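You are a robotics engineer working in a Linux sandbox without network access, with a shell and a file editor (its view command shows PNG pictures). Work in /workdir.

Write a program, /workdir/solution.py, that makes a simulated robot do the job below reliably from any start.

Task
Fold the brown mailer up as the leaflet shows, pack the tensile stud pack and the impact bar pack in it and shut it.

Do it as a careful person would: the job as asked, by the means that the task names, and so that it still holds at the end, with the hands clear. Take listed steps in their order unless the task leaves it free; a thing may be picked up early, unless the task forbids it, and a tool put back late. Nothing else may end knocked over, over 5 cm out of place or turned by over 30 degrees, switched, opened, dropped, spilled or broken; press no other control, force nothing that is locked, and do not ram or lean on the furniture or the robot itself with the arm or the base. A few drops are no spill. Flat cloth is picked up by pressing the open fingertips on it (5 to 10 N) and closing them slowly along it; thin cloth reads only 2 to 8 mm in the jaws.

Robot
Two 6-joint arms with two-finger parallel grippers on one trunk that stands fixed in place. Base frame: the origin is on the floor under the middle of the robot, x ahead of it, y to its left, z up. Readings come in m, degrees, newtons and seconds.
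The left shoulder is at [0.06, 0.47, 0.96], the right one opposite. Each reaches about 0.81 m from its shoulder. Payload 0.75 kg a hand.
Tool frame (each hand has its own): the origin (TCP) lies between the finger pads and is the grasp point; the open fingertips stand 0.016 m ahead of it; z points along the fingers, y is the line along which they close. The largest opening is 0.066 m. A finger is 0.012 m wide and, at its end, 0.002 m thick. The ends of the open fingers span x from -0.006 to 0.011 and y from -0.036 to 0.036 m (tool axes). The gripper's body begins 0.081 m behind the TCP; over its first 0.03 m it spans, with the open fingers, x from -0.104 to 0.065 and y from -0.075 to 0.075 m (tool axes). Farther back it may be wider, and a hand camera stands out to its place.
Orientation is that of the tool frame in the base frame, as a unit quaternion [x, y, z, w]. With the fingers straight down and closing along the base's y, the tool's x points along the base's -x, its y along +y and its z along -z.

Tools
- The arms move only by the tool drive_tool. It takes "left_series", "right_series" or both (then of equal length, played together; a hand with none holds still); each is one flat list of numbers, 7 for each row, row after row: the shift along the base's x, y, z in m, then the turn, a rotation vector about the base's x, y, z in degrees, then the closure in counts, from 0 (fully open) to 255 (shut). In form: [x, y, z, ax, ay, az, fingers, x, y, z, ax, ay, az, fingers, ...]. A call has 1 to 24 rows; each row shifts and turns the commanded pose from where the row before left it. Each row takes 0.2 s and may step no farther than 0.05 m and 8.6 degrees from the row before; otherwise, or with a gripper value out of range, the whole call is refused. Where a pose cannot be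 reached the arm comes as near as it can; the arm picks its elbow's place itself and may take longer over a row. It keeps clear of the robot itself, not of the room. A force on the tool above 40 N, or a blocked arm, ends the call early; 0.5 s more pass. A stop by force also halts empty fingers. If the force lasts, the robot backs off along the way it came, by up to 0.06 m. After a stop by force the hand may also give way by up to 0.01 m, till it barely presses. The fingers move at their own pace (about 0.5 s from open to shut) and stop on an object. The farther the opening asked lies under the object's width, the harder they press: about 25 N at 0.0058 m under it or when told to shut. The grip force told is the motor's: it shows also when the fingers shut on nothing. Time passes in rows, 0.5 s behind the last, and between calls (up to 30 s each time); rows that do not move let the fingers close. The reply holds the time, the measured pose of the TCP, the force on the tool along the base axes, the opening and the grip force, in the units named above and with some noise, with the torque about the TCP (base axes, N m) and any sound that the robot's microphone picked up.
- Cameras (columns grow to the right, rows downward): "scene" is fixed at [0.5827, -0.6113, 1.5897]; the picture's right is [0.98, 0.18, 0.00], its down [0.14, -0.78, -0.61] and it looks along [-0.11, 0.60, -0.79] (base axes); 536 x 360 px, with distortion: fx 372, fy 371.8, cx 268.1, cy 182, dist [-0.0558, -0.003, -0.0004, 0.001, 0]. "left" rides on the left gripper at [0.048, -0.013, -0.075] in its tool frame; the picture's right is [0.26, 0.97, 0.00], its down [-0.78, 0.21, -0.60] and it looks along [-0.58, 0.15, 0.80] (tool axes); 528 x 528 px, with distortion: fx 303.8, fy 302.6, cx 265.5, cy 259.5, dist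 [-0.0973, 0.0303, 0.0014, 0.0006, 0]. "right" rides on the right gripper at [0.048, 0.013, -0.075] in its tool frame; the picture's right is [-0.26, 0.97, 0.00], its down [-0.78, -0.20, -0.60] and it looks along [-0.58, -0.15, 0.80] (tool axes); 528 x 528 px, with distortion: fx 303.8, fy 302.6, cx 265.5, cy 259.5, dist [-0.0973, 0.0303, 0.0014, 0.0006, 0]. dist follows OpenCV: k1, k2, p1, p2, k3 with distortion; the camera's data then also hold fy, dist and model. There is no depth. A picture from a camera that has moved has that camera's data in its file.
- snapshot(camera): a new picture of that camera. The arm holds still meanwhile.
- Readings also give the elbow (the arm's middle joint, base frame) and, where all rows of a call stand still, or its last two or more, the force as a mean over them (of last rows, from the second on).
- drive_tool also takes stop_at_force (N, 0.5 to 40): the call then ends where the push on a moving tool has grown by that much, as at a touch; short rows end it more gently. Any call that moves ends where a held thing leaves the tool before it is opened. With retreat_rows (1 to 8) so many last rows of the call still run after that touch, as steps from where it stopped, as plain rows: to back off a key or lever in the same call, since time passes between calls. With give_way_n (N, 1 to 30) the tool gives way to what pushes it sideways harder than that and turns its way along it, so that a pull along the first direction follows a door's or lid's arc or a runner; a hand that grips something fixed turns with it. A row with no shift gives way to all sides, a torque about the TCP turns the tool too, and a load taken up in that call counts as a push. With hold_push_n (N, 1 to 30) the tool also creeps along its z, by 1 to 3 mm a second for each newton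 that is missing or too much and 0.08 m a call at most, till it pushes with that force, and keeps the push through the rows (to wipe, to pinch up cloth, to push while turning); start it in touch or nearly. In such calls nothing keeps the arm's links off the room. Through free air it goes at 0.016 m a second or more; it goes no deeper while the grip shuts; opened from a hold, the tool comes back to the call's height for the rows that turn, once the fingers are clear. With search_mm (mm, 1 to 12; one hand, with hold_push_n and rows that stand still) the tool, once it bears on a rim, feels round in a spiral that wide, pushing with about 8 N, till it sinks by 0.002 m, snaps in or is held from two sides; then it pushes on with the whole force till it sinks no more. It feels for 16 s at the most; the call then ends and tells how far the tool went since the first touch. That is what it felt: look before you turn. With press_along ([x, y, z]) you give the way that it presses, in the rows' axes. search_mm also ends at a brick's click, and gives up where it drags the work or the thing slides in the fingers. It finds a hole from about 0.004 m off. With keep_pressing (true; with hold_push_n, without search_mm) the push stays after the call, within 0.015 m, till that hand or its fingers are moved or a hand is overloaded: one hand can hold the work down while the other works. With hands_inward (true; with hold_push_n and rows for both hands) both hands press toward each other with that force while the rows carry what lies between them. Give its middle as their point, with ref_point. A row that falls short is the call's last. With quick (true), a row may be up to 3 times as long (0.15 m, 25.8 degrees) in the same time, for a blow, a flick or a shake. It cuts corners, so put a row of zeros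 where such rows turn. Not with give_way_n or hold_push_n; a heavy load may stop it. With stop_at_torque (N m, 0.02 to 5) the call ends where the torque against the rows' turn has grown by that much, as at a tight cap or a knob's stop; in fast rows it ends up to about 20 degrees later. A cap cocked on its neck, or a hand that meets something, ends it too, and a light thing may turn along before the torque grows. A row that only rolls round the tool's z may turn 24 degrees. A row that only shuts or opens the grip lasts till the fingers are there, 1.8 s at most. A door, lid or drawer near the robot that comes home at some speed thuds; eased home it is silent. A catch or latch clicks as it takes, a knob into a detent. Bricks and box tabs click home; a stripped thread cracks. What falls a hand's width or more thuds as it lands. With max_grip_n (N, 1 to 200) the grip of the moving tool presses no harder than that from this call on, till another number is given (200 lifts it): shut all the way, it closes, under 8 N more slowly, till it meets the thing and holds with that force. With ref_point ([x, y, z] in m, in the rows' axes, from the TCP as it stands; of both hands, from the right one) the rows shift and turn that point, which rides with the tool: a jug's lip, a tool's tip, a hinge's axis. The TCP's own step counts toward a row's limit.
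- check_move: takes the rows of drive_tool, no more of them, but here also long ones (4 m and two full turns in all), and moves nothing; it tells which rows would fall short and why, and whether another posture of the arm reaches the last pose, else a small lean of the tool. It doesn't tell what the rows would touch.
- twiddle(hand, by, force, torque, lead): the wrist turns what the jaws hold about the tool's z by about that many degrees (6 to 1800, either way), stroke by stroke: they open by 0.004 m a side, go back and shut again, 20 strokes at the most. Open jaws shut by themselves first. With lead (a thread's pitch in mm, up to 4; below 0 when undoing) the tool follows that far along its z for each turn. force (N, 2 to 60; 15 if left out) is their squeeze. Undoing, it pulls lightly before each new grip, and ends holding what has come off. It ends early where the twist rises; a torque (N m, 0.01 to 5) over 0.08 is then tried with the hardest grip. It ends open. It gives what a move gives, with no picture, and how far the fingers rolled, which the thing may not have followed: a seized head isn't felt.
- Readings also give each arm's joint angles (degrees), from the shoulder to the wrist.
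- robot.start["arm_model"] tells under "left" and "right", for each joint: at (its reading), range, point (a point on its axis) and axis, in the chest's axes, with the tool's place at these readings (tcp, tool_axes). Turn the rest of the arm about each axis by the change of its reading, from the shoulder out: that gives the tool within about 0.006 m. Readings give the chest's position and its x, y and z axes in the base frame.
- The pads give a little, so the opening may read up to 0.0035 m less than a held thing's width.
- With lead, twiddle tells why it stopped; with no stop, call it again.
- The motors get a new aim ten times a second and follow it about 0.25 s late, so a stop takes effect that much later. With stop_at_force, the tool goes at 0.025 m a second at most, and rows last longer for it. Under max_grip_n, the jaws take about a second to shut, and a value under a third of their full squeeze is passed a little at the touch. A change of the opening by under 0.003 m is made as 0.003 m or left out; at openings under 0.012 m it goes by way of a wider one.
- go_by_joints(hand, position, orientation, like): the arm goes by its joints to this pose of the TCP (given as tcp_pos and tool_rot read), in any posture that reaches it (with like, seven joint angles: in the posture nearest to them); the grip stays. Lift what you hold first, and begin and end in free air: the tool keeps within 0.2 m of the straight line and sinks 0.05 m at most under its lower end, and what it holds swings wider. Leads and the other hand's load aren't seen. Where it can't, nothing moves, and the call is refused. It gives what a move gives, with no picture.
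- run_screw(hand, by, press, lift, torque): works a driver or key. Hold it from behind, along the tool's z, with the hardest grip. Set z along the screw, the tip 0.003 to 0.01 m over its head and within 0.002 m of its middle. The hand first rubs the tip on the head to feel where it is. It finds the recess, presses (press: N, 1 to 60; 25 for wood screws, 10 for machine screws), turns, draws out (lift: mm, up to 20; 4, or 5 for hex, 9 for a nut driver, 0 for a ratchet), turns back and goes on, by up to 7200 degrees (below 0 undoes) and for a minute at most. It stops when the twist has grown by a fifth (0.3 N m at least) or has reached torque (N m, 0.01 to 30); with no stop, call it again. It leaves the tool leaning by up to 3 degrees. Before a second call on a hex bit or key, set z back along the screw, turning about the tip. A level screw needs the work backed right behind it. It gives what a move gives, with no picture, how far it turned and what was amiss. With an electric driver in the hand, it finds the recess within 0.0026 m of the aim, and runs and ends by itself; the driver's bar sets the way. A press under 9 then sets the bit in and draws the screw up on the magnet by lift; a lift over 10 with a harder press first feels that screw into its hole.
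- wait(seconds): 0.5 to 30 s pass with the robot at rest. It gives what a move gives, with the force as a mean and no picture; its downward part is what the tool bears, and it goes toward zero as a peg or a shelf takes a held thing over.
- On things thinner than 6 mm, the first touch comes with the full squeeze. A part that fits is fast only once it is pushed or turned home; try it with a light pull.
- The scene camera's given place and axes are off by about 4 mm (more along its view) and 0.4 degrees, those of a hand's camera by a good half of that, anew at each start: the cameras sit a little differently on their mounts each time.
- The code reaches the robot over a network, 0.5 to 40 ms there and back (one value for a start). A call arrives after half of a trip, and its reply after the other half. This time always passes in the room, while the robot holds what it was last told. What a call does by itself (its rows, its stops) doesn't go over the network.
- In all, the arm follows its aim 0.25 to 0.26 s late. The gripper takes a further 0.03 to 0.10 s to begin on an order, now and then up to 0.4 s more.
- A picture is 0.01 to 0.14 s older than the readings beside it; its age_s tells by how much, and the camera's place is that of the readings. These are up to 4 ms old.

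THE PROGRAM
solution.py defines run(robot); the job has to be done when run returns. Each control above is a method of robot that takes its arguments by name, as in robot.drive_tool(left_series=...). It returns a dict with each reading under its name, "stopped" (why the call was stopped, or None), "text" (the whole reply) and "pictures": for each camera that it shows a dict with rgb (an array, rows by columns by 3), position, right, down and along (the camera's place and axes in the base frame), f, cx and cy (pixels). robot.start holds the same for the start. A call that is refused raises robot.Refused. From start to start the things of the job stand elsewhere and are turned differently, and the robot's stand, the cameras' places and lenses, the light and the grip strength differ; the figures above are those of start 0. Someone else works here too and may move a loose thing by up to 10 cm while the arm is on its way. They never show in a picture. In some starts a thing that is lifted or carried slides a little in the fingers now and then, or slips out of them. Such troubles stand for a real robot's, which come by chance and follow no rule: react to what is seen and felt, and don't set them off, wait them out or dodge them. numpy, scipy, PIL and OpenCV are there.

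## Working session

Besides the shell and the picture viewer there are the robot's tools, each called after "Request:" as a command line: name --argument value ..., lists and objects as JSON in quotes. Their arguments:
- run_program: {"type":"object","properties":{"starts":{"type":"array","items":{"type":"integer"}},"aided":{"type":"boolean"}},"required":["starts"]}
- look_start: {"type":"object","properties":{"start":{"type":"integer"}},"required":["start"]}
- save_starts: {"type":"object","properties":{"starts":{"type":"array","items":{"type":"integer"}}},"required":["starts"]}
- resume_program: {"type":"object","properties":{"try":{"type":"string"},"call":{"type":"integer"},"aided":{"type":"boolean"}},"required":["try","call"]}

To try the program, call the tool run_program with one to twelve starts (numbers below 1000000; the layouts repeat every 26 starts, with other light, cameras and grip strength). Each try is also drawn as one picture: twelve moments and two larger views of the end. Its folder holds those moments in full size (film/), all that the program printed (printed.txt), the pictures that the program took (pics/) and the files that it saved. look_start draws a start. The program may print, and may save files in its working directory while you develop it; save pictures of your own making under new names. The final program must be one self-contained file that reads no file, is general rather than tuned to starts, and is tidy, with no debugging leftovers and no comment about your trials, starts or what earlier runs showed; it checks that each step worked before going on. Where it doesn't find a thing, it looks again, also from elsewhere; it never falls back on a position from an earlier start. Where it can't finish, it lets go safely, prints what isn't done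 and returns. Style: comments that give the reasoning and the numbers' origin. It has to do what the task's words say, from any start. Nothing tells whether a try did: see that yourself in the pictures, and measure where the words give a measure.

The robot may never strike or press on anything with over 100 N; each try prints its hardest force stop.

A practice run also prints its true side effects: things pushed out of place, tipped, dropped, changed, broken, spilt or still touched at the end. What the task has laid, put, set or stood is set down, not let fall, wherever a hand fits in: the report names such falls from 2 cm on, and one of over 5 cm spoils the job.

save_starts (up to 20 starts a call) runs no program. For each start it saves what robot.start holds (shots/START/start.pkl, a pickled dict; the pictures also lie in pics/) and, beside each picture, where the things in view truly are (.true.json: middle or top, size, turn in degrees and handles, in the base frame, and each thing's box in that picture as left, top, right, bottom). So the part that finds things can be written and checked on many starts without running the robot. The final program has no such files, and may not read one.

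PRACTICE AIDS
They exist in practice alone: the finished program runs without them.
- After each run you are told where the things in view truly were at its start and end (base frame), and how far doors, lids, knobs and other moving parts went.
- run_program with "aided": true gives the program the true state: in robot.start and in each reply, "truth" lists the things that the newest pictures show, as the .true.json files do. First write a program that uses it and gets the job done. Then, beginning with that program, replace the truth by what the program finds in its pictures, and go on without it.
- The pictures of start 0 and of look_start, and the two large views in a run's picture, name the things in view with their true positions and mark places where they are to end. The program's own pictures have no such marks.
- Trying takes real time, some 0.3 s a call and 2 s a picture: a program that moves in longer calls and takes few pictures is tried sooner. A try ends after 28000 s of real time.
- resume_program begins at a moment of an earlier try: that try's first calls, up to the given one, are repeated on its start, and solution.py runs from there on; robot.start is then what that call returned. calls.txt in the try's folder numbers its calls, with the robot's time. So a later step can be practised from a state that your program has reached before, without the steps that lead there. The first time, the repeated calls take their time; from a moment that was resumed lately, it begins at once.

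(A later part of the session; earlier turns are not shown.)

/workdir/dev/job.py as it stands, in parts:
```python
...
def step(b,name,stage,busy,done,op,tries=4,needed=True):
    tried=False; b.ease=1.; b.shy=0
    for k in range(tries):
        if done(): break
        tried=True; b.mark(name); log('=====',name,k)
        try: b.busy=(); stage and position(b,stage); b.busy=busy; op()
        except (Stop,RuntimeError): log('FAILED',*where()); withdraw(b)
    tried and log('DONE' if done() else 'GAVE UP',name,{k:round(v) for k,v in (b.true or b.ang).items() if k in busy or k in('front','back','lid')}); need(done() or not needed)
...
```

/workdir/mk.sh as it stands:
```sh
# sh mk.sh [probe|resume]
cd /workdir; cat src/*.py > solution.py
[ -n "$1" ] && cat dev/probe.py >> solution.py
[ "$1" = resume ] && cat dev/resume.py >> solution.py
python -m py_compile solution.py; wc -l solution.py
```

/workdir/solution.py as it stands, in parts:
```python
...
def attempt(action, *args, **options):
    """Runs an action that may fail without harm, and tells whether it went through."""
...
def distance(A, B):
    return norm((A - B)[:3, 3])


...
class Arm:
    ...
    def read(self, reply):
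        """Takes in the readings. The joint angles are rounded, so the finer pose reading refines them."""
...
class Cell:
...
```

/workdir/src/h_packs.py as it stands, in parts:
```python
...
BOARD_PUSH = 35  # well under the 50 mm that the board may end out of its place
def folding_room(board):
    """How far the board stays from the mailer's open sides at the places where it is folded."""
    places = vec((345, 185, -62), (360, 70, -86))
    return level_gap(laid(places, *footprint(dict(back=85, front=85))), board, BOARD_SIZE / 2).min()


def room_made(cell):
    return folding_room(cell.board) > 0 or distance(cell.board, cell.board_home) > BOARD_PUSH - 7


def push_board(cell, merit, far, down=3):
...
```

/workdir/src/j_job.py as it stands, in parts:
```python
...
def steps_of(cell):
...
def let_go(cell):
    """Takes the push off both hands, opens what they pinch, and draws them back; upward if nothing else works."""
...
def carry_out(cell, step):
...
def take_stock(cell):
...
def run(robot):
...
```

```bash
cd /workdir && python - <<'E'
p='src/h_packs.py'
s=open(p).read()
old='''def room_made(cell):
    return folding_room(cell.board) > 0 or distance(cell.board, cell.board_home) > BOARD_PUSH - 7
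'''
new='''def room_made(cell):
    """Also true where under 12 mm of the push are left: the soft arm trails by that much before the board slides."""
    return folding_room(cell.board) > 0 or distance(cell.board, cell.board_home) > BOARD_PUSH - 12
'''
assert old in s
open(p,'w').write(s.replace(old,new))
E
sh mk.sh && grep -n "open(\|pickle\|print(\|truth\|import " solution.py; awk 'length>120' solution.py | wc -l; grep -n -i "start [0-9]\|trial\|layout\|earlier run\|debug\|TODO" solution.py; python -m pyflakes solution.py 2>&1 | head
```

```text
3579 solution.py
17:import copy
18:import re
19:from collections import namedtuple
20:from contextlib import suppress
21:from functools import partial
23:import cv2
24:import numpy as np
25:from numpy.linalg import norm
26:from scipy import ndimage
27:from scipy.optimize import least_squares
28:from scipy.spatial.transform import Rotation
2413:def footprint(angles):
2467:    here, outline = place_of(cell.box), footprint(cell.angles)
3239:    return level_gap(laid(places, *footprint(dict(back=85, front=85))), board, BOARD_SIZE / 2).min()
3573:        print(f'Stopped: {error}. Not done: {undone}.')
3579:    print('The mailer is folded, packed and shut.')
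0
python3.13: No module named pyflakes
```

```bash
cd /workdir && cat src/j_job.py; sed -n 1,60p src/a_geometry.py
```

```text
# ----------------------------------------------------------------------------------------------------------------------
# The job
# ----------------------------------------------------------------------------------------------------------------------

# A step names what it does, how to see that it is done, the stage that the mailer is positioned for first, and the
# creases that may have changed if it goes wrong. A step that only eases later ones isn't needed.
Step = namedtuple('Step', 'task action done stage creases needed', defaults=(None, (), True))


def steps_of(cell):
    def beyond(angle, *names):
        return min(cell.angles[name] for name in names) > angle

    def walls_held():  # ears that are folded in keep their walls up
        return any(beyond(40, ear) for ear in EARS)

    steps = [Step('make room', make_room, partial(room_made, cell), needed=False)]
    steps += [Step(f'bring the {pack.name} within reach', partial(fetch, pack=pack), partial(getattr, pack, 'handy'),
                   needed=False) for pack in sorted(cell.packs, key=lambda pack: norm(pack.centre - SHOULDER['right']))]
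    steps += [Step('loosen the front wall', loosen_front, partial(beyond, 7, 'front'), 'loosen', ('front',)),
              Step('raise the back wall', raise_back, lambda: beyond(70, 'back') or walls_held(), 'back',
                   ('back', 'lid')),
              Step('raise the front wall', raise_front, lambda: beyond(72, 'front') or walls_held(), 'front',
                   ('front',))]
    steps += [Step(f'fold the {side.hand} ears in', partial(fold_ears, side=side),
                   lambda side=side: not open_ears(cell, side), 'sides', side.ears) for side in (RIGHT, LEFT)]
    steps += [Step(f'roll the {side.hand} wall in', partial(latch_side, side=side),
                   lambda side=side: side.hand in cell.latched, 'sides', side.walls) for side in (RIGHT, LEFT)]
    steps += [Step(f'pack the {pack.name}', partial(fetch, pack=pack), partial(getattr, pack, 'packed'), 'close')
              for pack in cell.packs]
    return steps + [
        Step('fold the wings in', fold_wings, lambda: beyond(25, 'lid') and beyond(70, *WINGS), 'close',
             ('lid',) + WINGS),
        Step('lower the lid', lower_lid, partial(beyond, 42, 'lid'), None, ('lid',), needed=False),
        Step('tuck the flap in', tuck_in, partial(beyond, 80, 'tuck'), None, ('lid', 'tuck')),
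        Step('shut the lid', press_lid_home, lambda: cell.lid_pressed and beyond(177 - cell.angles['back'], 'lid'),
             None, ('lid',))]


def let_go(cell):
    """Takes the push off both hands, opens what they pinch, and draws them back; upward if nothing else works."""
    def free(hand, way):
        arm = hand.arm
        arm.q_goal, arm.push = arm.q, ZERO
        attempt(cell.drive, {hand.name: [arm.row()]})
        if arm.pinching:
            hand.release(min(OPEN, arm.opening + 12))
        hand.leave(way)

    cell.holder, stuck = None, [Hand(cell, name) for name in HANDS]
    for way in (None, None, EZ * 60):
        stuck = [hand for hand in stuck if not attempt(free, hand, way)]


def recover(cell, creases):
    """After a setback, finds out what has become of the mailer and of the creases that were being worked on."""
    let_go(cell)
    options = dict(ranges={name: (cell.angles[name] - 40, cell.angles[name] + 40, 3) for name in creases})
    for side in SIDES:
        if creases == side.walls and cell.angles[side.outer] > 80:
            options = dict(either=(side.rolled, side.sprung))
    need(any(attempt(look, cell, slack=18, **options) for _ in range(3)), 'the hands cannot get clear to look')


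def carry_out(cell, step):
    cell.ease, cell.wariness, trouble, shunned = 1., 0, 'the card does not stay', []
    for tried in range(5 if step.needed else 2):
        if step.done():
            return
        creases = ()
        try:
            if step.stage:
                position(cell, step.stage, shunned)
            creases = step.creases
            step.action(cell)
        except (Setback, cell.robot.Refused) as setback:
            trouble = setback
            recover(cell, creases)
            if tried:  # with the mailer elsewhere the arms take other postures
                shunned.append((cell.box, 10))
    need(step.done() or not step.needed, trouble)


def take_stock(cell):
    survey(cell)
    cell.packs = the_packs()
    for pack in cell.packs:
        pack.pose = cell.board
        see_pack(cell, pack)
    cell.board_home = cell.board
    look(cell)


def run(robot):
    cell, steps = Cell(robot), None
    try:
        take_stock(cell)
        steps = steps_of(cell)
        while steps:
            carry_out(cell, steps[0])
            steps.pop(0)
    except Exception as error:  # whatever has gone wrong, the hands mustn't be left on the work
        undone = 'the whole job' if steps is None else '; '.join(step.task for step in steps if step.needed)
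        print(f'Stopped: {error}. Not done: {undone}.')
        with suppress(robot.Refused):
            let_go(cell)
        return
    if not attempt(restore_board, cell):
        let_go(cell)
    print('The mailer is folded, packed and shut.')
"""Folds a roll-end mailer, packs two specimen packs into it and shuts it.

The job in outline:
  1. Both hand cameras look at the flat blank from many postures, which calibrates the arms against it.
  2. The packs are brought to where the right hand can take them later.
  3. The mailer is folded in the leaflet's order: front and back wall, ears, double side walls. Flat card can't be
     pinched, so each flap is first pried up by friction on its edge while the other hand holds the base down. Card
     springs back, so each crease is folded well past its place and held there.
  4. The packs are set down in the box, the wings and the tuck flap go in, and the lid is pressed home.

A model of the mailer (its pose and the angle of each crease) is fitted to new pictures after every step. A step
counts as done only when that fit says so, and is repeated otherwise.

Units are mm, degrees and newtons. Poses are 4 x 4 matrices in the robot's base frame. The "box frame" lies in the
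middle of the mailer's base panel, with x to its right, y towards its lid and z up.
"""
import copy
import re
from collections import namedtuple
from contextlib import suppress
from functools import partial

import cv2
import numpy as np
from numpy.linalg import norm
from scipy import ndimage
from scipy.optimize import least_squares
from scipy.spatial.transform import Rotation


class Setback(Exception):
    """A move was stopped, or a check failed."""


class NoRoom(Setback):
    """A move couldn't be planned, so it wasn't begun."""


def need(condition, reason, failure=Setback):
    if not condition:
        raise failure(reason)


def attempt(action, *args, **options):
    """Runs an action that may fail without harm, and tells whether it went through."""
    try:
        action(*args, **options)
    except Setback:
        return False
    return True


def repeat_until(done, action, tries, reason):
    for _ in range(tries):
        if done():
            return
        action()
    need(done(), reason)
```

```bash
cd /workdir && python - <<'E'
p='src/j_job.py'
s=open(p).read()
old=s[s.index('def run(robot):'):]
new='''def run(robot):
    cell, steps = Cell(robot), None
    try:
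        take_stock(cell)
        steps = steps_of(cell)
        while steps:
            carry_out(cell, steps[0])
            steps.pop(0)
        if not attempt(restore_board, cell):
            let_go(cell)
    except Exception as error:  # whatever has gone wrong, the hands mustn't be left on the work
        undone = 'the whole job' if steps is None else '; '.join(step.task for step in steps if step.needed)
        print(f'Stopped: {error}. Not done: {undone or "putting the board back"}.')
        with suppress(robot.Refused):
            let_go(cell)
    else:
        print('The mailer is folded, packed and shut.')
'''
open(p,'w').write(s.replace(old,new))
E
sh mk.sh && cp -r src old/src15 && cp solution.py old/solution_final15.py && md5sum solution.py
```

```text
3579 solution.py
244c324fa0600983bdc2b9a5de66ac6d  solution.py
```

Request:
run_program --starts '[245,246,247,248,249,250,251,253,254,255,256,257]' --aided false

```text
start 245: the program ran to its end; ended at 1603 s after 832 calls; force stops 0; side effects: none; picture: runs/118_start245/film.png
truly, at the start (base frame, m): brown mailer middle [0.355, 0.146, 0.741], turned -78.0 degrees; tensile stud pack middle [0.649, -0.082, 0.756], turned -69.0 degrees; brown mailer inside top [0.359, 0.147, 0.743], turned -78.0 degrees; impact bar pack middle [0.559, -0.116, 0.756], turned -69.0 degrees; brown mailer front wall middle [0.267, 0.127, 0.741], turned to 0.0 degrees (shut 90.0, open 0.0); brown mailer left outer wall middle [0.328, 0.271, 0.741], turned to 0.0 degrees (shut 90.0, open 0.0); brown mailer back wall middle [0.444, 0.166, 0.741], turned to -0.0 degrees (shut 90.0, open 0.0); brown mailer left front ear middle [0.241, 0.247, 0.741], turned to -0.0 degrees (shut 90.0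, open 0.0); brown mailer right outer wall middle [0.383, 0.021, 0.741], turned to 0.0 degrees (shut 90.0, open 0.0); brown mailer right front ear middle [0.294, 0.008, 0.741], turned to -0.0 degrees (shut 90.0, open 0.0); brown mailer left wall top middle [0.321, 0.303, 0.741], turned to 0.0 degrees (shut 90.0, open 0.0); brown mailer left back ear middle [0.417, 0.285, 0.741], turned to 0.0 degrees (shut 90.0, open 0.0); brown mailer right wall top middle [0.39, -0.011, 0.741], turned to 0.0 degrees (shut 90.0, open 0.0); brown mailer right back ear middle [0.469, 0.046, 0.741], turned to 0.0 degrees (shut 90.0, open 0.0); brown mailer left inner wall middle [0.314, 0.335, 0.741], turned to 0.0 degrees (shut 90.0, open 0.0); brown mailer right inner wall middle [0.397, -0.042, 0.741], turned to 0.0 degrees (shut 90.0, open 0.0)
truly, at the end (base frame, m): brown mailer left wall top middle [0.358, 0.158, 0.801], turned to 79.9 degrees (shut 90.0, open 0.0); brown mailer left outer wall middle [0.358, 0.161, 0.771], turned to 89.6 degrees (shut 90.0, open 0.0); brown mailer left lid wing middle [0.359, 0.15, 0.776], turned to 89.0 degrees (shut 90.0, open 0.0); brown mailer left inner wall middle [0.359, 0.154, 0.773], turned to 99.3 degrees (shut 90.0, open 0.0); brown mailer lid middle [0.369, 0.063, 0.798], turned to 91.0 degrees (shut 90.0, open 0.0); brown mailer front wall middle [0.307, 0.057, 0.771], turned to 89.1 degrees (shut 90.0, open 0.0); brown mailer tuck flap middle [0.31, 0.057, 0.77], turned to 88.6 degrees (shut 90.0, open 0.0); brown mailer right wall top middle [0.379, -0.031, 0.801], turned to 80.2 degrees (shut 90.0, open 0.0); brown mailer back wall middle [0.429, 0.07, 0.771], turned to 91.3 degrees (shut 90.0, open 0.0); brown mailer right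 outer wall middle [0.38, -0.035, 0.771], turned to 89.6 degrees (shut 90.0, open 0.0); brown mailer right inner wall middle [0.379, -0.027, 0.773], turned to 99.0 degrees (shut 90.0, open 0.0); dispatch board middle [0.604, -0.099, 0.744], turned -69.0 degrees; mailer leaflet middle [0.659, 0.534, 0.873], turned -40.0 degrees
truly, parts that move: brown mailer front wall turns from 90 (shut) to 0 (open) degrees: 0 at the start, -1.2 to 146.4 on the way, 89.1 at the end; brown mailer left outer wall turns from 90 (shut) to 0 (open) degrees: 0 at the start, 0 to 90.3 on the way, 89.6 at the end; brown mailer back wall turns from 90 (shut) to 0 (open) degrees: -0 at the start, -0 to 146.4 on the way, 91.3 at the end; brown mailer left front ear turns from 90 (shut) to 0 (open) degrees: -0 at the start, -27.7 to 156.3 on the way, 89.5 at the end; brown mailer right outer wall turns from 90 (shut) to 0 (open) degrees: 0 at the start, -0.1 to 90.4 on the way, 89.6 at the end; brown mailer right front ear turns from 90 (shut) to 0 (open) degrees: -0 at the start, -27.7 to 146.4 on the way, 89.5 at the end; brown mailer left wall top turns from 90 (shut) to 0 (open) degrees: 0 at the start, 0 to 98.3 on the way, 79.9 at the end; brown mailer left back ear turns from 90 (shut) to 0 (open) degrees: 0 at the start, -27.9 to 154.2 on the way, 89.6 at the end
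The mailer is folded, packed and shut.

start 246: the program ran to its end; ended at 1455 s after 735 calls; force stops 0; side effects: none; picture: runs/118_start246/film.png
truly, at the start (base frame, m): brown mailer middle [0.276, 0.062, 0.741], turned -38.0 degrees; tensile stud pack middle [0.641, -0.17, 0.756], turned -107.0 degrees; brown mailer inside top [0.279, 0.066, 0.743], turned -38.0 degrees; impact bar pack middle [0.549, -0.141, 0.756], turned -107.0 degrees; brown mailer back wall middle [0.332, 0.135, 0.741], turned to -0.0 degrees (shut 90.0, open 0.0); brown mailer lid middle [0.386, 0.205, 0.741], turned to -0.0 degrees (shut 90.0, open 0.0); brown mailer left back ear middle [0.234, 0.208, 0.741], turned to 0.0 degrees (shut 90.0, open 0.0); brown mailer right back ear middle [0.428, 0.059, 0.741], turned to 0.0 degrees (shut 90.0, open 0.0); brown mailer left lid wing middle [0.301, 0.273, 0.741], turned to 0.0 degrees (shut 90.0, open 0.0); brown mailer left outer wall middle [0.175, 0.141, 0.741], turned to 0.0 degrees (shut 90.0, open 0.0); brown mailer right lid wing middle [0.473, 0.14, 0.741], turned to 0.0 degrees (shut 90.0, open 0.0); brown mailer right outer wall middle [0.377, -0.016, 0.741], turned to 0.0 degrees (shut 90.0, open 0.0); brown mailer front wall middle [0.221, -0.009, 0.741], turned to 0.0 degrees (shut 90.0, open 0.0); brown mailer tuck flap middle [0.439, 0.273, 0.741], turned to -0.0 degrees (shut 90.0, open 0.0); brown mailer right wall top middle [0.403, -0.036, 0.741], turned to 0.0 degrees (shut 90.0, open 0.0); brown mailer left inner wall middle [0.123, 0.18, 0.741], turned to 0.0 degrees (shut 90.0, open 0.0)
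truly, at the end (base frame, m): brown mailer left wall top middle [0.346, 0.154, 0.801], turned to 80.0 degrees (shut 90.0, open 0.0); brown mailer left outer wall middle [0.346, 0.157, 0.771], turned to 89.6 degrees (shut 90.0, open 0.0); brown mailer left lid wing middle [0.347, 0.146, 0.776], turned to 89.0 degrees (shut 90.0, open 0.0); brown mailer left inner wall middle [0.347, 0.15, 0.773], turned to 99.2 degrees (shut 90.0, open 0.0); brown mailer lid middle [0.356, 0.059, 0.798], turned to 90.9 degrees (shut 90.0, open 0.0); brown mailer right wall top middle [0.366, -0.035, 0.801], turned to 80.1 degrees (shut 90.0, open 0.0); brown mailer front wall middle [0.295, 0.053, 0.771], turned to 89.1 degrees (shut 90.0, open 0.0); brown mailer back wall middle [0.417, 0.066, 0.771], turned to 91.3 degrees (shut 90.0, open 0.0); brown mailer tuck flap middle [0.298, 0.053, 0.77], turned to 88.6 degrees (shut 90.0, open 0.0); brown mailer right outer wall middle [0.366, -0.039, 0.771], turned to 89.6 degrees (shut 90.0, open 0.0); brown mailer right inner wall middle [0.366, -0.032, 0.773], turned to 99.1 degrees (shut 90.0, open 0.0); mailer leaflet middle [0.647, 0.425, 0.873], turned -55.0 degrees; dispatch board middle [0.595, -0.155, 0.744], turned -107.0 degrees
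truly, parts that move: brown mailer back wall turns from 90 (shut) to 0 (open) degrees: -0 at the start, -0 to 147 on the way, 91.3 at the end; brown mailer lid turns from 90 (shut) to 0 (open) degrees: -0 at the start, -44.8 to 90.9 on the way, 90.9 at the end; brown mailer left back ear turns from 90 (shut) to 0 (open) degrees: 0 at the start, -27.9 to 152.6 on the way, 89.6 at the end; brown mailer right back ear turns from 90 (shut) to 0 (open) degrees: 0 at the start, -27.9 to 149.1 on the way, 89.6 at the end; brown mailer left lid wing turns from 90 (shut) to 0 (open) degrees: 0 at the start, -11 to 91.5 on the way, 89 at the end; brown mailer left outer wall turns from 90 (shut) to 0 (open) degrees: 0 at the start, 0 to 90.4 on the way, 89.6 at the end; brown mailer right lid wing turns from 90 (shut) to 0 (open) degrees: 0 at the start, 0 to 92.3 on the way, 89 at the end; brown mailer right outer wall turns from 90 (shut) to 0 (open) degrees: 0 at the start, 0 to 90.4 on the way, 89.6 at the end
The mailer is folded, packed and shut.

start 247: the program ran to its end; ended at 1692 s after 846 calls; force stops 0; side effects: none; picture: runs/118_start247/film.png
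truly, at the start (base frame, m): brown mailer middle [0.283, 0.095, 0.741], turned -68.0 degrees; tensile stud pack middle [0.502, -0.128, 0.756], turned 26.0 degrees; brown mailer inside top [0.287, 0.096, 0.743], turned -68.0 degrees; impact bar pack middle [0.544, -0.214, 0.756], turned 26.0 degrees; brown mailer back wall middle [0.367, 0.129, 0.741], turned to -0.0 degrees (shut 90.0, open 0.0); brown mailer right inner wall middle [0.355, -0.084, 0.741], turned to 0.0 degrees (shut 90.0, open 0.0); brown mailer right back ear middle [0.412, 0.015, 0.741], turned to 0.0 degrees (shut 90.0, open 0.0); brown mailer right wall top middle [0.343, -0.054, 0.741], turned to 0.0 degrees (shut 90.0, open 0.0); brown mailer right outer wall middle [0.331, -0.024, 0.741], turned to 0.0 degrees (shut 90.0, open 0.0); brown mailer lid middle [0.45, 0.162, 0.741], turned to -0.0 degrees (shut 90.0, open 0.0); brown mailer right front ear middle [0.245, -0.052, 0.741], turned to -0.0 degrees (shut 90.0, open 0.0); brown mailer left back ear middle [0.321, 0.242, 0.741], turned to 0.0 degrees (shut 90.0, open 0.0); brown mailer front wall middle [0.199, 0.061, 0.741], turned to 0.0 degrees (shut 90.0, open 0.0); brown mailer left outer wall middle [0.235, 0.214, 0.741], turned to 0.0 degrees (shut 90.0, open 0.0); brown mailer right lid wing middle [0.492, 0.062, 0.741], turned to 0.0 degrees (shut 90.0, open 0.0); brown mailer left lid wing middle [0.411, 0.264, 0.741], turned to 0.0 degrees (shut 90.0, open 0.0)
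truly, at the end (base frame, m): brown mailer left wall top middle [0.362, 0.148, 0.801], turned to 79.4 degrees (shut 90.0, open 0.0); brown mailer left outer wall middle [0.362, 0.152, 0.771], turned to 89.6 degrees (shut 90.0, open 0.0); brown mailer left lid wing middle [0.362, 0.141, 0.776], turned to 89.0 degrees (shut 90.0, open 0.0); brown mailer left inner wall middle [0.362, 0.145, 0.773], turned to 99.8 degrees (shut 90.0, open 0.0); brown mailer lid middle [0.363, 0.053, 0.798], turned to 91.0 degrees (shut 90.0, open 0.0); brown mailer right wall top middle [0.363, -0.042, 0.801], turned to 80.2 degrees (shut 90.0, open 0.0); brown mailer front wall middle [0.3, 0.053, 0.771], turned to 89.2 degrees (shut 90.0, open 0.0); brown mailer right outer wall middle [0.363, -0.045, 0.771], turned to 89.6 degrees (shut 90.0, open 0.0); brown mailer back wall middle [0.423, 0.053, 0.771], turned to 91.2 degrees (shut 90.0, open 0.0); brown mailer right inner wall middle [0.363, -0.038, 0.773], turned to 99.0 degrees (shut 90.0, open 0.0); brown mailer right lid wing middle [0.362, -0.034, 0.776], turned to 89.0 degrees (shut 90.0, open 0.0); mailer leaflet middle [0.63, 0.436, 0.873], turned -42.0 degrees; dispatch board middle [0.556, -0.158, 0.744], turned 23.0 degrees
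truly, parts that move: brown mailer back wall turns from 90 (shut) to 0 (open) degrees: -0 at the start, -0 to 146.2 on the way, 91.2 at the end; brown mailer right inner wall turns from 90 (shut) to 0 (open) degrees: 0 at the start, 0 to 109.4 on the way, 99 at the end; brown mailer right back ear turns from 90 (shut) to 0 (open) degrees: 0 at the start, -27.7 to 150.1 on the way, 89.6 at the end; brown mailer right wall top turns from 90 (shut) to 0 (open) degrees: 0 at the start, 0 to 98.1 on the way, 80.2 at the end; brown mailer right outer wall turns from 90 (shut) to 0 (open) degrees: 0 at the start, 0 to 90.4 on the way, 89.6 at the end; brown mailer lid turns from 90 (shut) to 0 (open) degrees: -0 at the start, -42.9 to 91 on the way, 91 at the end; brown mailer right front ear turns from 90 (shut) to 0 (open) degrees: -0 at the start, -21.4 to 149.2 on the way, 89.5 at the end; brown mailer left back ear turns from 90 (shut) to 0 (open) degrees: 0 at the start, -27.7 to 154.7 on the way, 89.6 at the end
The mailer is folded, packed and shut.

start 248: the program ran to its end; ended at 1500 s after 759 calls; force stops 0; side effects: none; picture: runs/118_start248/film.png
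truly, at the start (base frame, m): brown mailer middle [0.352, 0.089, 0.741], turned -40.0 degrees; tensile stud pack middle [0.612, -0.082, 0.756], turned 30.0 degrees; brown mailer inside top [0.355, 0.092, 0.743], turned -40.0 degrees; impact bar pack middle [0.661, -0.165, 0.756], turned 30.0 degrees; brown mailer left back ear middle [0.315, 0.236, 0.741], turned to 0.0 degrees (shut 90.0, open 0.0); brown mailer back wall middle [0.41, 0.159, 0.741], turned to -0.0 degrees (shut 90.0, open 0.0); brown mailer left lid wing middle [0.384, 0.298, 0.741], turned to 0.0 degrees (shut 90.0, open 0.0); brown mailer lid middle [0.467, 0.228, 0.741], turned to -0.0 degrees (shut 90.0, open 0.0); brown mailer left outer wall middle [0.254, 0.171, 0.741], turned to 0.0 degrees (shut 90.0, open 0.0); brown mailer left wall top middle [0.228, 0.192, 0.741], turned to 0.0 degrees (shut 90.0, open 0.0); brown mailer left inner wall middle [0.203, 0.212, 0.741], turned to 0.0 degrees (shut 90.0, open 0.0); brown mailer tuck flap middle [0.522, 0.294, 0.741], turned to -0.0 degrees (shut 90.0, open 0.0); brown mailer right back ear middle [0.503, 0.08, 0.741], turned to 0.0 degrees (shut 90.0, open 0.0); brown mailer right lid wing middle [0.552, 0.159, 0.741], turned to 0.0 degrees (shut 90.0, open 0.0); brown mailer left front ear middle [0.201, 0.098, 0.741], turned to -0.0 degrees (shut 90.0, open 0.0); brown mailer front wall middle [0.294, 0.019, 0.741], turned to 0.0 degrees (shut 90.0, open 0.0)
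truly, at the end (base frame, m): brown mailer left wall top middle [0.355, 0.145, 0.801], turned to 80.3 degrees (shut 90.0, open 0.0); brown mailer left outer wall middle [0.355, 0.148, 0.771], turned to 89.6 degrees (shut 90.0, open 0.0); brown mailer left lid wing middle [0.356, 0.137, 0.776], turned to 89.0 degrees (shut 90.0, open 0.0); brown mailer left inner wall middle [0.356, 0.141, 0.773], turned to 98.9 degrees (shut 90.0, open 0.0); brown mailer lid middle [0.366, 0.051, 0.798], turned to 91.0 degrees (shut 90.0, open 0.0); brown mailer right wall top middle [0.376, -0.044, 0.801], turned to 80.2 degrees (shut 90.0, open 0.0); brown mailer right outer wall middle [0.376, -0.047, 0.771], turned to 89.6 degrees (shut 90.0, open 0.0); brown mailer front wall middle [0.304, 0.044, 0.771], turned to 89.1 degrees (shut 90.0, open 0.0); brown mailer right inner wall middle [0.375, -0.04, 0.773], turned to 99.1 degrees (shut 90.0, open 0.0); brown mailer right lid wing middle [0.375, -0.036, 0.776], turned to 89.0 degrees (shut 90.0, open 0.0); brown mailer back wall middle [0.426, 0.057, 0.771], turned to 91.3 degrees (shut 90.0, open 0.0); mailer leaflet middle [0.632, 0.461, 0.873], turned -48.0 degrees; dispatch board middle [0.636, -0.123, 0.744], turned 30.0 degrees
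truly, parts that move: brown mailer left back ear turns from 90 (shut) to 0 (open) degrees: 0 at the start, -25.1 to 155.2 on the way, 89.6 at the end; brown mailer back wall turns from 90 (shut) to 0 (open) degrees: -0 at the start, -0 to 145.6 on the way, 91.3 at the end; brown mailer left lid wing turns from 90 (shut) to 0 (open) degrees: 0 at the start, -0.3 to 92.6 on the way, 89 at the end; brown mailer lid turns from 90 (shut) to 0 (open) degrees: -0 at the start, -37.2 to 91 on the way, 91 at the end; brown mailer left outer wall turns from 90 (shut) to 0 (open) degrees: 0 at the start, 0 to 90.5 on the way, 89.6 at the end; brown mailer left wall top turns from 90 (shut) to 0 (open) degrees: 0 at the start, 0 to 98.3 on the way, 80.3 at the end; brown mailer left inner wall turns from 90 (shut) to 0 (open) degrees: 0 at the start, -0.1 to 108.3 on the way, 98.9 at the end; brown mailer tuck flap turns from 90 (shut) to 0 (open) degrees: -0 at the start, -0.1 to 121.5 on the way, 88.6 at the end
The mailer is folded, packed and shut.

start 249: the program ran to its end; ended at 1459 s after 737 calls; force stops 0; side effects: none; picture: runs/118_start249/film.png
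truly, at the start (base frame, m): brown mailer middle [0.338, 0.052, 0.741], turned -27.0 degrees; tensile stud pack middle [0.546, -0.194, 0.756], turned 70.0 degrees; brown mailer inside top [0.339, 0.055, 0.743], turned -27.0 degrees; impact bar pack middle [0.636, -0.227, 0.756], turned 70.0 degrees; brown mailer back wall middle [0.379, 0.133, 0.741], turned to -0.0 degrees (shut 90.0, open 0.0); brown mailer left back ear middle [0.269, 0.187, 0.741], turned to 0.0 degrees (shut 90.0, open 0.0); brown mailer left outer wall middle [0.223, 0.109, 0.741], turned to 0.0 degrees (shut 90.0, open 0.0); brown mailer front wall middle [0.297, -0.029, 0.741], turned to 0.0 degrees (shut 90.0, open 0.0); brown mailer lid middle [0.419, 0.213, 0.741], turned to -0.0 degrees (shut 90.0, open 0.0); brown mailer right back ear middle [0.487, 0.077, 0.741], turned to 0.0 degrees (shut 90.0, open 0.0); brown mailer right outer wall middle [0.452, -0.006, 0.741], turned to 0.0 degrees (shut 90.0, open 0.0); brown mailer left wall top middle [0.194, 0.124, 0.741], turned to 0.0 degrees (shut 90.0, open 0.0); brown mailer left front ear middle [0.188, 0.026, 0.741], turned to -0.0 degrees (shut 90.0, open 0.0); brown mailer left lid wing middle [0.322, 0.263, 0.741], turned to 0.0 degrees (shut 90.0, open 0.0); brown mailer right wall top middle [0.481, -0.021, 0.741], turned to 0.0 degrees (shut 90.0, open 0.0); brown mailer right front ear middle [0.407, -0.083, 0.741], turned to -0.0 degrees (shut 90.0, open 0.0)
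truly, at the end (base frame, m): brown mailer left wall top middle [0.356, 0.142, 0.801], turned to 80.2 degrees (shut 90.0, open 0.0); brown mailer left outer wall middle [0.356, 0.146, 0.771], turned to 89.6 degrees (shut 90.0, open 0.0); brown mailer left lid wing middle [0.356, 0.135, 0.776], turned to 89.0 degrees (shut 90.0, open 0.0); brown mailer left inner wall middle [0.356, 0.139, 0.773], turned to 99.0 degrees (shut 90.0, open 0.0); brown mailer right wall top middle [0.36, -0.048, 0.801], turned to 79.7 degrees (shut 90.0, open 0.0); brown mailer lid middle [0.358, 0.047, 0.798], turned to 91.0 degrees (shut 90.0, open 0.0); brown mailer right outer wall middle [0.361, -0.051, 0.771], turned to 89.6 degrees (shut 90.0, open 0.0); brown mailer right inner wall middle [0.36, -0.044, 0.773], turned to 99.5 degrees (shut 90.0, open 0.0); brown mailer front wall middle [0.296, 0.046, 0.771], turned to 89.2 degrees (shut 90.0, open 0.0); brown mailer back wall middle [0.419, 0.049, 0.771], turned to 91.2 degrees (shut 90.0, open 0.0); mailer leaflet middle [0.637, 0.391, 0.873], turned -55.0 degrees; dispatch board middle [0.591, -0.21, 0.744], turned 70.0 degrees
truly, parts that move: brown mailer back wall turns from 90 (shut) to 0 (open) degrees: -0 at the start, -0 to 145.4 on the way, 91.2 at the end; brown mailer left back ear turns from 90 (shut) to 0 (open) degrees: 0 at the start, -24.2 to 152.4 on the way, 89.6 at the end; brown mailer left outer wall turns from 90 (shut) to 0 (open) degrees: 0 at the start, 0 to 90.5 on the way, 89.6 at the end; brown mailer front wall turns from 90 (shut) to 0 (open) degrees: 0 at the start, 0 to 144.2 on the way, 89.2 at the end; brown mailer lid turns from 90 (shut) to 0 (open) degrees: -0 at the start, -37.9 to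 91 on the way, 91 at the end; brown mailer right back ear turns from 90 (shut) to 0 (open) degrees: 0 at the start, -24.2 to 149 on the way, 89.6 at the end; brown mailer right outer wall turns from 90 (shut) to 0 (open) degrees: 0 at the start, 0 to 90.4 on the way, 89.6 at the end; brown mailer left wall top turns from 90 (shut) to 0 (open) degrees: 0 at the start, -1.1 to 98.3 on the way, 80.2 at the end
The mailer is folded, packed and shut.

start 250: the program ran to its end; ended at 1689 s after 864 calls; force stops 0; side effects: none; picture: runs/118_start250/film.png
truly, at the start (base frame, m): brown mailer middle [0.27, 0.146, 0.741], turned -34.0 degrees; tensile stud pack middle [0.482, -0.089, 0.756], turned 135.0 degrees; brown mailer inside top [0.272, 0.15, 0.743], turned -34.0 degrees; impact bar pack middle [0.55, -0.02, 0.756], turned 135.0 degrees; brown mailer lid middle [0.371, 0.296, 0.741], turned to -0.0 degrees (shut 90.0, open 0.0); brown mailer back wall middle [0.321, 0.222, 0.741], turned to -0.0 degrees (shut 90.0, open 0.0); brown mailer tuck flap middle [0.419, 0.366, 0.741], turned to -0.0 degrees (shut 90.0, open 0.0); brown mailer left lid wing middle [0.282, 0.358, 0.741], turned to 0.0 degrees (shut 90.0, open 0.0); brown mailer right lid wing middle [0.462, 0.236, 0.741], turned to 0.0 degrees (shut 90.0, open 0.0); brown mailer left back ear middle [0.219, 0.289, 0.741], turned to 0.0 degrees (shut 90.0, open 0.0); brown mailer right back ear middle [0.421, 0.152, 0.741], turned to 0.0 degrees (shut 90.0, open 0.0); brown mailer left outer wall middle [0.164, 0.218, 0.741], turned to 0.0 degrees (shut 90.0, open 0.0); brown mailer right outer wall middle [0.376, 0.074, 0.741], turned to 0.0 degrees (shut 90.0,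 open 0.0); brown mailer right wall top middle [0.403, 0.056, 0.741], turned to 0.0 degrees (shut 90.0, open 0.0); brown mailer left inner wall middle [0.11, 0.255, 0.741], turned to 0.0 degrees (shut 90.0, open 0.0); brown mailer right inner wall middle [0.43, 0.038, 0.741], turned to 0.0 degrees (shut 90.0, open 0.0)
truly, at the end (base frame, m): brown mailer left wall top middle [0.359, 0.137, 0.801], turned to 79.8 degrees (shut 90.0, open 0.0); brown mailer left outer wall middle [0.358, 0.14, 0.771], turned to 89.6 degrees (shut 90.0, open 0.0); brown mailer left lid wing middle [0.359, 0.129, 0.776], turned to 89.0 degrees (shut 90.0, open 0.0); brown mailer left inner wall middle [0.359, 0.133, 0.773], turned to 99.4 degrees (shut 90.0, open 0.0); brown mailer right wall top middle [0.375, -0.053, 0.801], turned to 80.4 degrees (shut 90.0, open 0.0); brown mailer lid middle [0.367, 0.042, 0.798], turned to 90.9 degrees (shut 90.0, open 0.0); brown mailer right outer wall middle [0.375, -0.056, 0.771], turned to 89.6 degrees (shut 90.0, open 0.0); brown mailer right inner wall middle [0.375, -0.049, 0.773], turned to 98.8 degrees (shut 90.0, open 0.0); brown mailer front wall middle [0.305, 0.036, 0.771], turned to 89.1 degrees (shut 90.0, open 0.0); brown mailer back wall middle [0.427, 0.047, 0.771], turned to 91.3 degrees (shut 90.0, open 0.0); mailer leaflet middle [0.582, 0.542, 0.873], turned -27.0 degrees; dispatch board middle [0.544, -0.08, 0.744], turned 138.0 degrees
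truly, parts that move: brown mailer lid turns from 90 (shut) to 0 (open) degrees: -0 at the start, -43.7 to 91 on the way, 90.9 at the end; brown mailer back wall turns from 90 (shut) to 0 (open) degrees: -0 at the start, -0 to 146.2 on the way, 91.3 at the end; brown mailer tuck flap turns from 90 (shut) to 0 (open) degrees: -0 at the start, -0 to 120.5 on the way, 88.6 at the end; brown mailer left lid wing turns from 90 (shut) to 0 (open) degrees: 0 at the start, -32.3 to 92.5 on the way, 89 at the end; brown mailer right lid wing turns from 90 (shut) to 0 (open) degrees: 0 at the start, -9.3 to 90.9 on the way, 89 at the end; brown mailer left back ear turns from 90 (shut) to 0 (open) degrees: 0 at the start, -35 to 151.7 on the way, 89.6 at the end; brown mailer right back ear turns from 90 (shut) to 0 (open) degrees: 0 at the start, -27.8 to 152.8 on the way, 89.6 at the end; brown mailer left outer wall turns from 90 (shut) to 0 (open) degrees: 0 at the start, 0 to 90.4 on the way, 89.6 at the end
The mailer is folded, packed and shut.

start 251: the program ran to its end; ended at 1579 s after 787 calls; force stops 0; side effects: none; picture: runs/118_start251/film.png
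truly, at the start (base frame, m): brown mailer middle [0.334, 0.153, 0.741], turned -71.0 degrees; tensile stud pack middle [0.645, -0.115, 0.756], turned -127.0 degrees; brown mailer inside top [0.338, 0.154, 0.743], turned -71.0 degrees; impact bar pack middle [0.569, -0.056, 0.756], turned -128.0 degrees; brown mailer back wall middle [0.42, 0.182, 0.741], turned to -0.0 degrees (shut 90.0, open 0.0); brown mailer left back ear middle [0.379, 0.298, 0.741], turned to 0.0 degrees (shut 90.0, open 0.0); brown mailer left outer wall middle [0.292, 0.274, 0.741], turned to 0.0 degrees (shut 90.0, open 0.0); brown mailer left wall top middle [0.281, 0.305, 0.741], turned to 0.0 degrees (shut 90.0, open 0.0); brown mailer lid middle [0.505, 0.212, 0.741], turned to -0.0 degrees (shut 90.0, open 0.0); brown mailer front wall middle [0.248, 0.123, 0.741], turned to 0.0 degrees (shut 90.0, open 0.0); brown mailer left lid wing middle [0.47, 0.315, 0.741], turned to 0.0 degrees (shut 90.0, open 0.0); brown mailer left front ear middle [0.209, 0.239, 0.741], turned to -0.0 degrees (shut 90.0, open 0.0); brown mailer left inner wall middle [0.271, 0.335, 0.741], turned to 0.0 degrees (shut 90.0, open 0.0); brown mailer right back ear middle [0.459, 0.066, 0.741], turned to 0.0 degrees (shut 90.0, open 0.0); brown mailer right outer wall middle [0.376, 0.032, 0.741], turned to 0.0 degrees (shut 90.0, open 0.0); brown mailer right lid wing middle [0.541, 0.109, 0.741], turned to 0.0 degrees (shut 90.0, open 0.0)
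truly, at the end (base frame, m): brown mailer left wall top middle [0.366, 0.168, 0.801], turned to 79.6 degrees (shut 90.0, open 0.0); brown mailer left outer wall middle [0.366, 0.171, 0.771], turned to 89.6 degrees (shut 90.0, open 0.0); brown mailer left lid wing middle [0.367, 0.16, 0.776], turned to 89.0 degrees (shut 90.0, open 0.0); brown mailer left inner wall middle [0.367, 0.164, 0.773], turned to 99.6 degrees (shut 90.0, open 0.0); brown mailer lid middle [0.379, 0.073, 0.798], turned to 91.0 degrees (shut 90.0, open 0.0); brown mailer front wall middle [0.318, 0.065, 0.771], turned to 89.2 degrees (shut 90.0, open 0.0); brown mailer back wall middle [0.439, 0.082, 0.771], turned to 91.2 degrees (shut 90.0, open 0.0); brown mailer right wall top middle [0.392, -0.021, 0.801], turned to 80.3 degrees (shut 90.0, open 0.0); brown mailer right outer wall middle [0.393, -0.024, 0.771], turned to 89.6 degrees (shut 90.0, open 0.0); brown mailer right inner wall middle [0.392, -0.017, 0.773], turned to 98.9 degrees (shut 90.0, open 0.0); mailer leaflet middle [0.666, 0.475, 0.873], turned -61.0 degrees; dispatch board middle [0.607, -0.086, 0.744], turned -127.0 degrees
truly, parts that move: brown mailer back wall turns from 90 (shut) to 0 (open) degrees: -0 at the start, -0 to 147.5 on the way, 91.2 at the end; brown mailer left back ear turns from 90 (shut) to 0 (open) degrees: 0 at the start, -30.3 to 153.6 on the way, 89.6 at the end; brown mailer left outer wall turns from 90 (shut) to 0 (open) degrees: 0 at the start, 0 to 90.5 on the way, 89.6 at the end; brown mailer left wall top turns from 90 (shut) to 0 (open) degrees: 0 at the start, -0.3 to 98.3 on the way, 79.6 at the end; brown mailer lid turns from 90 (shut) to 0 (open) degrees: -0 at the start,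 -38.8 to 91 on the way, 91 at the end; brown mailer front wall turns from 90 (shut) to 0 (open) degrees: 0 at the start, 0 to 144.5 on the way, 89.2 at the end; brown mailer left lid wing turns from 90 (shut) to 0 (open) degrees: 0 at the start, -0.3 to 91 on the way, 89 at the end; brown mailer left front ear turns from 90 (shut) to 0 (open) degrees: -0 at the start, -22.4 to 156.5 on the way, 89.5 at the end
The mailer is folded, packed and shut.

start 253: the program ran to its end; ended at 1471 s after 715 calls; force stops 0; side effects: none; picture: runs/118_start253/film.png
truly, at the start (base frame, m): brown mailer middle [0.299, 0.062, 0.741], turned -43.0 degrees; tensile stud pack middle [0.626, -0.254, 0.756], turned -167.0 degrees; brown mailer inside top [0.302, 0.065, 0.743], turned -43.0 degrees; impact bar pack middle [0.604, -0.16, 0.756], turned -167.0 degrees; brown mailer back wall middle [0.361, 0.129, 0.741], turned to -0.0 degrees (shut 90.0, open 0.0); brown mailer left back ear middle [0.271, 0.211, 0.741], turned to 0.0 degrees (shut 90.0, open 0.0); brown mailer lid middle [0.422, 0.194, 0.741], turned to -0.0 degrees (shut 90.0, open 0.0); brown mailer left outer wall middle [0.206, 0.149, 0.741], turned to 0.0 degrees (shut 90.0, open 0.0); brown mailer right back ear middle [0.45, 0.045, 0.741], turned to 0.0 degrees (shut 90.0, open 0.0); brown mailer right outer wall middle [0.393, -0.025, 0.741], turned to 0.0 degrees (shut 90.0, open 0.0); brown mailer front wall middle [0.238, -0.005, 0.741], turned to 0.0 degrees (shut 90.0, open 0.0); brown mailer left lid wing middle [0.343, 0.269, 0.741], turned to 0.0 degrees (shut 90.0, open 0.0); brown mailer left wall top middle [0.182, 0.171, 0.741], turned to 0.0 degrees (shut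 90.0, open 0.0); brown mailer right lid wing middle [0.503, 0.121, 0.741], turned to 0.0 degrees (shut 90.0, open 0.0); brown mailer right wall top middle [0.417, -0.047, 0.741], turned to 0.0 degrees (shut 90.0, open 0.0); brown mailer left inner wall middle [0.158, 0.193, 0.741], turned to 0.0 degrees (shut 90.0, open 0.0)
truly, at the end (base frame, m): brown mailer left wall top middle [0.356, 0.149, 0.801], turned to 81.1 degrees (shut 90.0, open 0.0); brown mailer left outer wall middle [0.355, 0.152, 0.771], turned to 89.6 degrees (shut 90.0, open 0.0); brown mailer left lid wing middle [0.357, 0.141, 0.776], turned to 89.0 degrees (shut 90.0, open 0.0); brown mailer left inner wall middle [0.356, 0.145, 0.773], turned to 98.1 degrees (shut 90.0, open 0.0); brown mailer lid middle [0.369, 0.054, 0.798], turned to 90.9 degrees (shut 90.0, open 0.0); brown mailer right wall top middle [0.381, -0.04, 0.801], turned to 80.3 degrees (shut 90.0, open 0.0); brown mailer front wall middle [0.307, 0.046, 0.771], turned to 89.1 degrees (shut 90.0, open 0.0); brown mailer back wall middle [0.429, 0.062, 0.771], turned to 91.3 degrees (shut 90.0, open 0.0); brown mailer right outer wall middle [0.382, -0.043, 0.771], turned to 89.6 degrees (shut 90.0, open 0.0); brown mailer right inner wall middle [0.381, -0.036, 0.773], turned to 98.9 degrees (shut 90.0, open 0.0); mailer leaflet middle [0.681, 0.393, 0.873], turned -59.0 degrees; dispatch board middle [0.615, -0.207, 0.744], turned -167.0 degrees
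truly, parts that move: brown mailer back wall turns from 90 (shut) to 0 (open) degrees: -0 at the start, -0 to 147 on the way, 91.3 at the end; brown mailer left back ear turns from 90 (shut) to 0 (open) degrees: 0 at the start, -28.2 to 153.6 on the way, 89.6 at the end; brown mailer lid turns from 90 (shut) to 0 (open) degrees: -0 at the start, -43.8 to 90.9 on the way, 90.9 at the end; brown mailer left outer wall turns from 90 (shut) to 0 (open) degrees: 0 at the start, 0 to 90.4 on the way, 89.6 at the end; brown mailer right back ear turns from 90 (shut) to 0 (open) degrees: 0 at the start, -28.2 to 147.6 on the way, 89.6 at the end; brown mailer right outer wall turns from 90 (shut) to 0 (open) degrees: 0 at the start, 0 to 90.4 on the way, 89.6 at the end; brown mailer front wall turns from 90 (shut) to 0 (open) degrees: 0 at the start, 0 to 143.7 on the way, 89.1 at the end; brown mailer left lid wing turns from 90 (shut) to 0 (open) degrees: 0 at the start, 0 to 92.8 on the way, 89 at the end
The mailer is folded, packed and shut.

start 254: the program ran to its end; ended at 1618 s after 837 calls; force stops 0; side effects: none; picture: runs/118_start254/film.png
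truly, at the start (base frame, m): brown mailer middle [0.328, 0.115, 0.741], turned -16.0 degrees; tensile stud pack middle [0.526, -0.177, 0.756], turned 137.0 degrees; brown mailer inside top [0.329, 0.119, 0.743], turned -16.0 degrees; impact bar pack middle [0.591, -0.106, 0.756], turned 137.0 degrees; brown mailer left outer wall middle [0.205, 0.149, 0.741], turned to 0.0 degrees (shut 90.0, open 0.0); brown mailer left wall top middle [0.173, 0.158, 0.741], turned to 0.0 degrees (shut 90.0, open 0.0); brown mailer left front ear middle [0.186, 0.061, 0.741], turned to -0.0 degrees (shut 90.0, open 0.0); brown mailer front wall middle [0.304, 0.027, 0.741], turned to 0.0 degrees (shut 90.0, open 0.0); brown mailer left back ear middle [0.234, 0.234, 0.741], turned to 0.0 degrees (shut 90.0, open 0.0); brown mailer back wall middle [0.352, 0.203, 0.741], turned to -0.0 degrees (shut 90.0, open 0.0); brown mailer left inner wall middle [0.142, 0.166, 0.741], turned to 0.0 degrees (shut 90.0, open 0.0); brown mailer right outer wall middle [0.451, 0.081, 0.741], turned to 0.0 degrees (shut 90.0, open 0.0); brown mailer left lid wing middle [0.272, 0.319, 0.741], turned to 0.0 degrees (shut 90.0, open 0.0); brown mailer lid middle [0.376, 0.289, 0.741], turned to -0.0 degrees (shut 90.0, open 0.0); brown mailer right front ear middle [0.422, -0.004, 0.741], turned to -0.0 degrees (shut 90.0, open 0.0); brown mailer right back ear middle [0.47, 0.169, 0.741], turned to 0.0 degrees (shut 90.0, open 0.0)
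truly, at the end (base frame, m): brown mailer left wall top middle [0.343, 0.144, 0.801], turned to 80.9 degrees (shut 90.0, open 0.0); brown mailer left outer wall middle [0.343, 0.148, 0.771], turned to 89.6 degrees (shut 90.0, open 0.0); brown mailer left lid wing middle [0.344, 0.137, 0.776], turned to 89.0 degrees (shut 90.0, open 0.0); brown mailer left inner wall middle [0.343, 0.141, 0.773], turned to 98.4 degrees (shut 90.0, open 0.0); brown mailer lid middle [0.354, 0.05, 0.798], turned to 91.0 degrees (shut 90.0, open 0.0); brown mailer right wall top middle [0.365, -0.045, 0.801], turned to 87.6 degrees (shut 90.0, open 0.0); brown mailer right outer wall middle [0.366, -0.048, 0.771], turned to 89.5 degrees (shut 90.0, open 0.0); brown mailer back wall middle [0.415, 0.057, 0.771], turned to 91.2 degrees (shut 90.0, open 0.0); brown mailer right lid wing middle [0.364, -0.037, 0.776], turned to 88.9 degrees (shut 90.0, open 0.0); brown mailer right inner wall middle [0.365, -0.041, 0.772], turned to 91.7 degrees (shut 90.0, open 0.0); brown mailer front wall middle [0.293, 0.043, 0.771], turned to 89.2 degrees (shut 90.0, open 0.0); brown mailer tuck flap middle [0.296, 0.043, 0.77], turned to 88.6 degrees (shut 90.0, open 0.0); dispatch board middle [0.559, -0.141, 0.744], turned 137.0 degrees; mailer leaflet middle [0.637, 0.464, 0.873], turned -32.0 degrees
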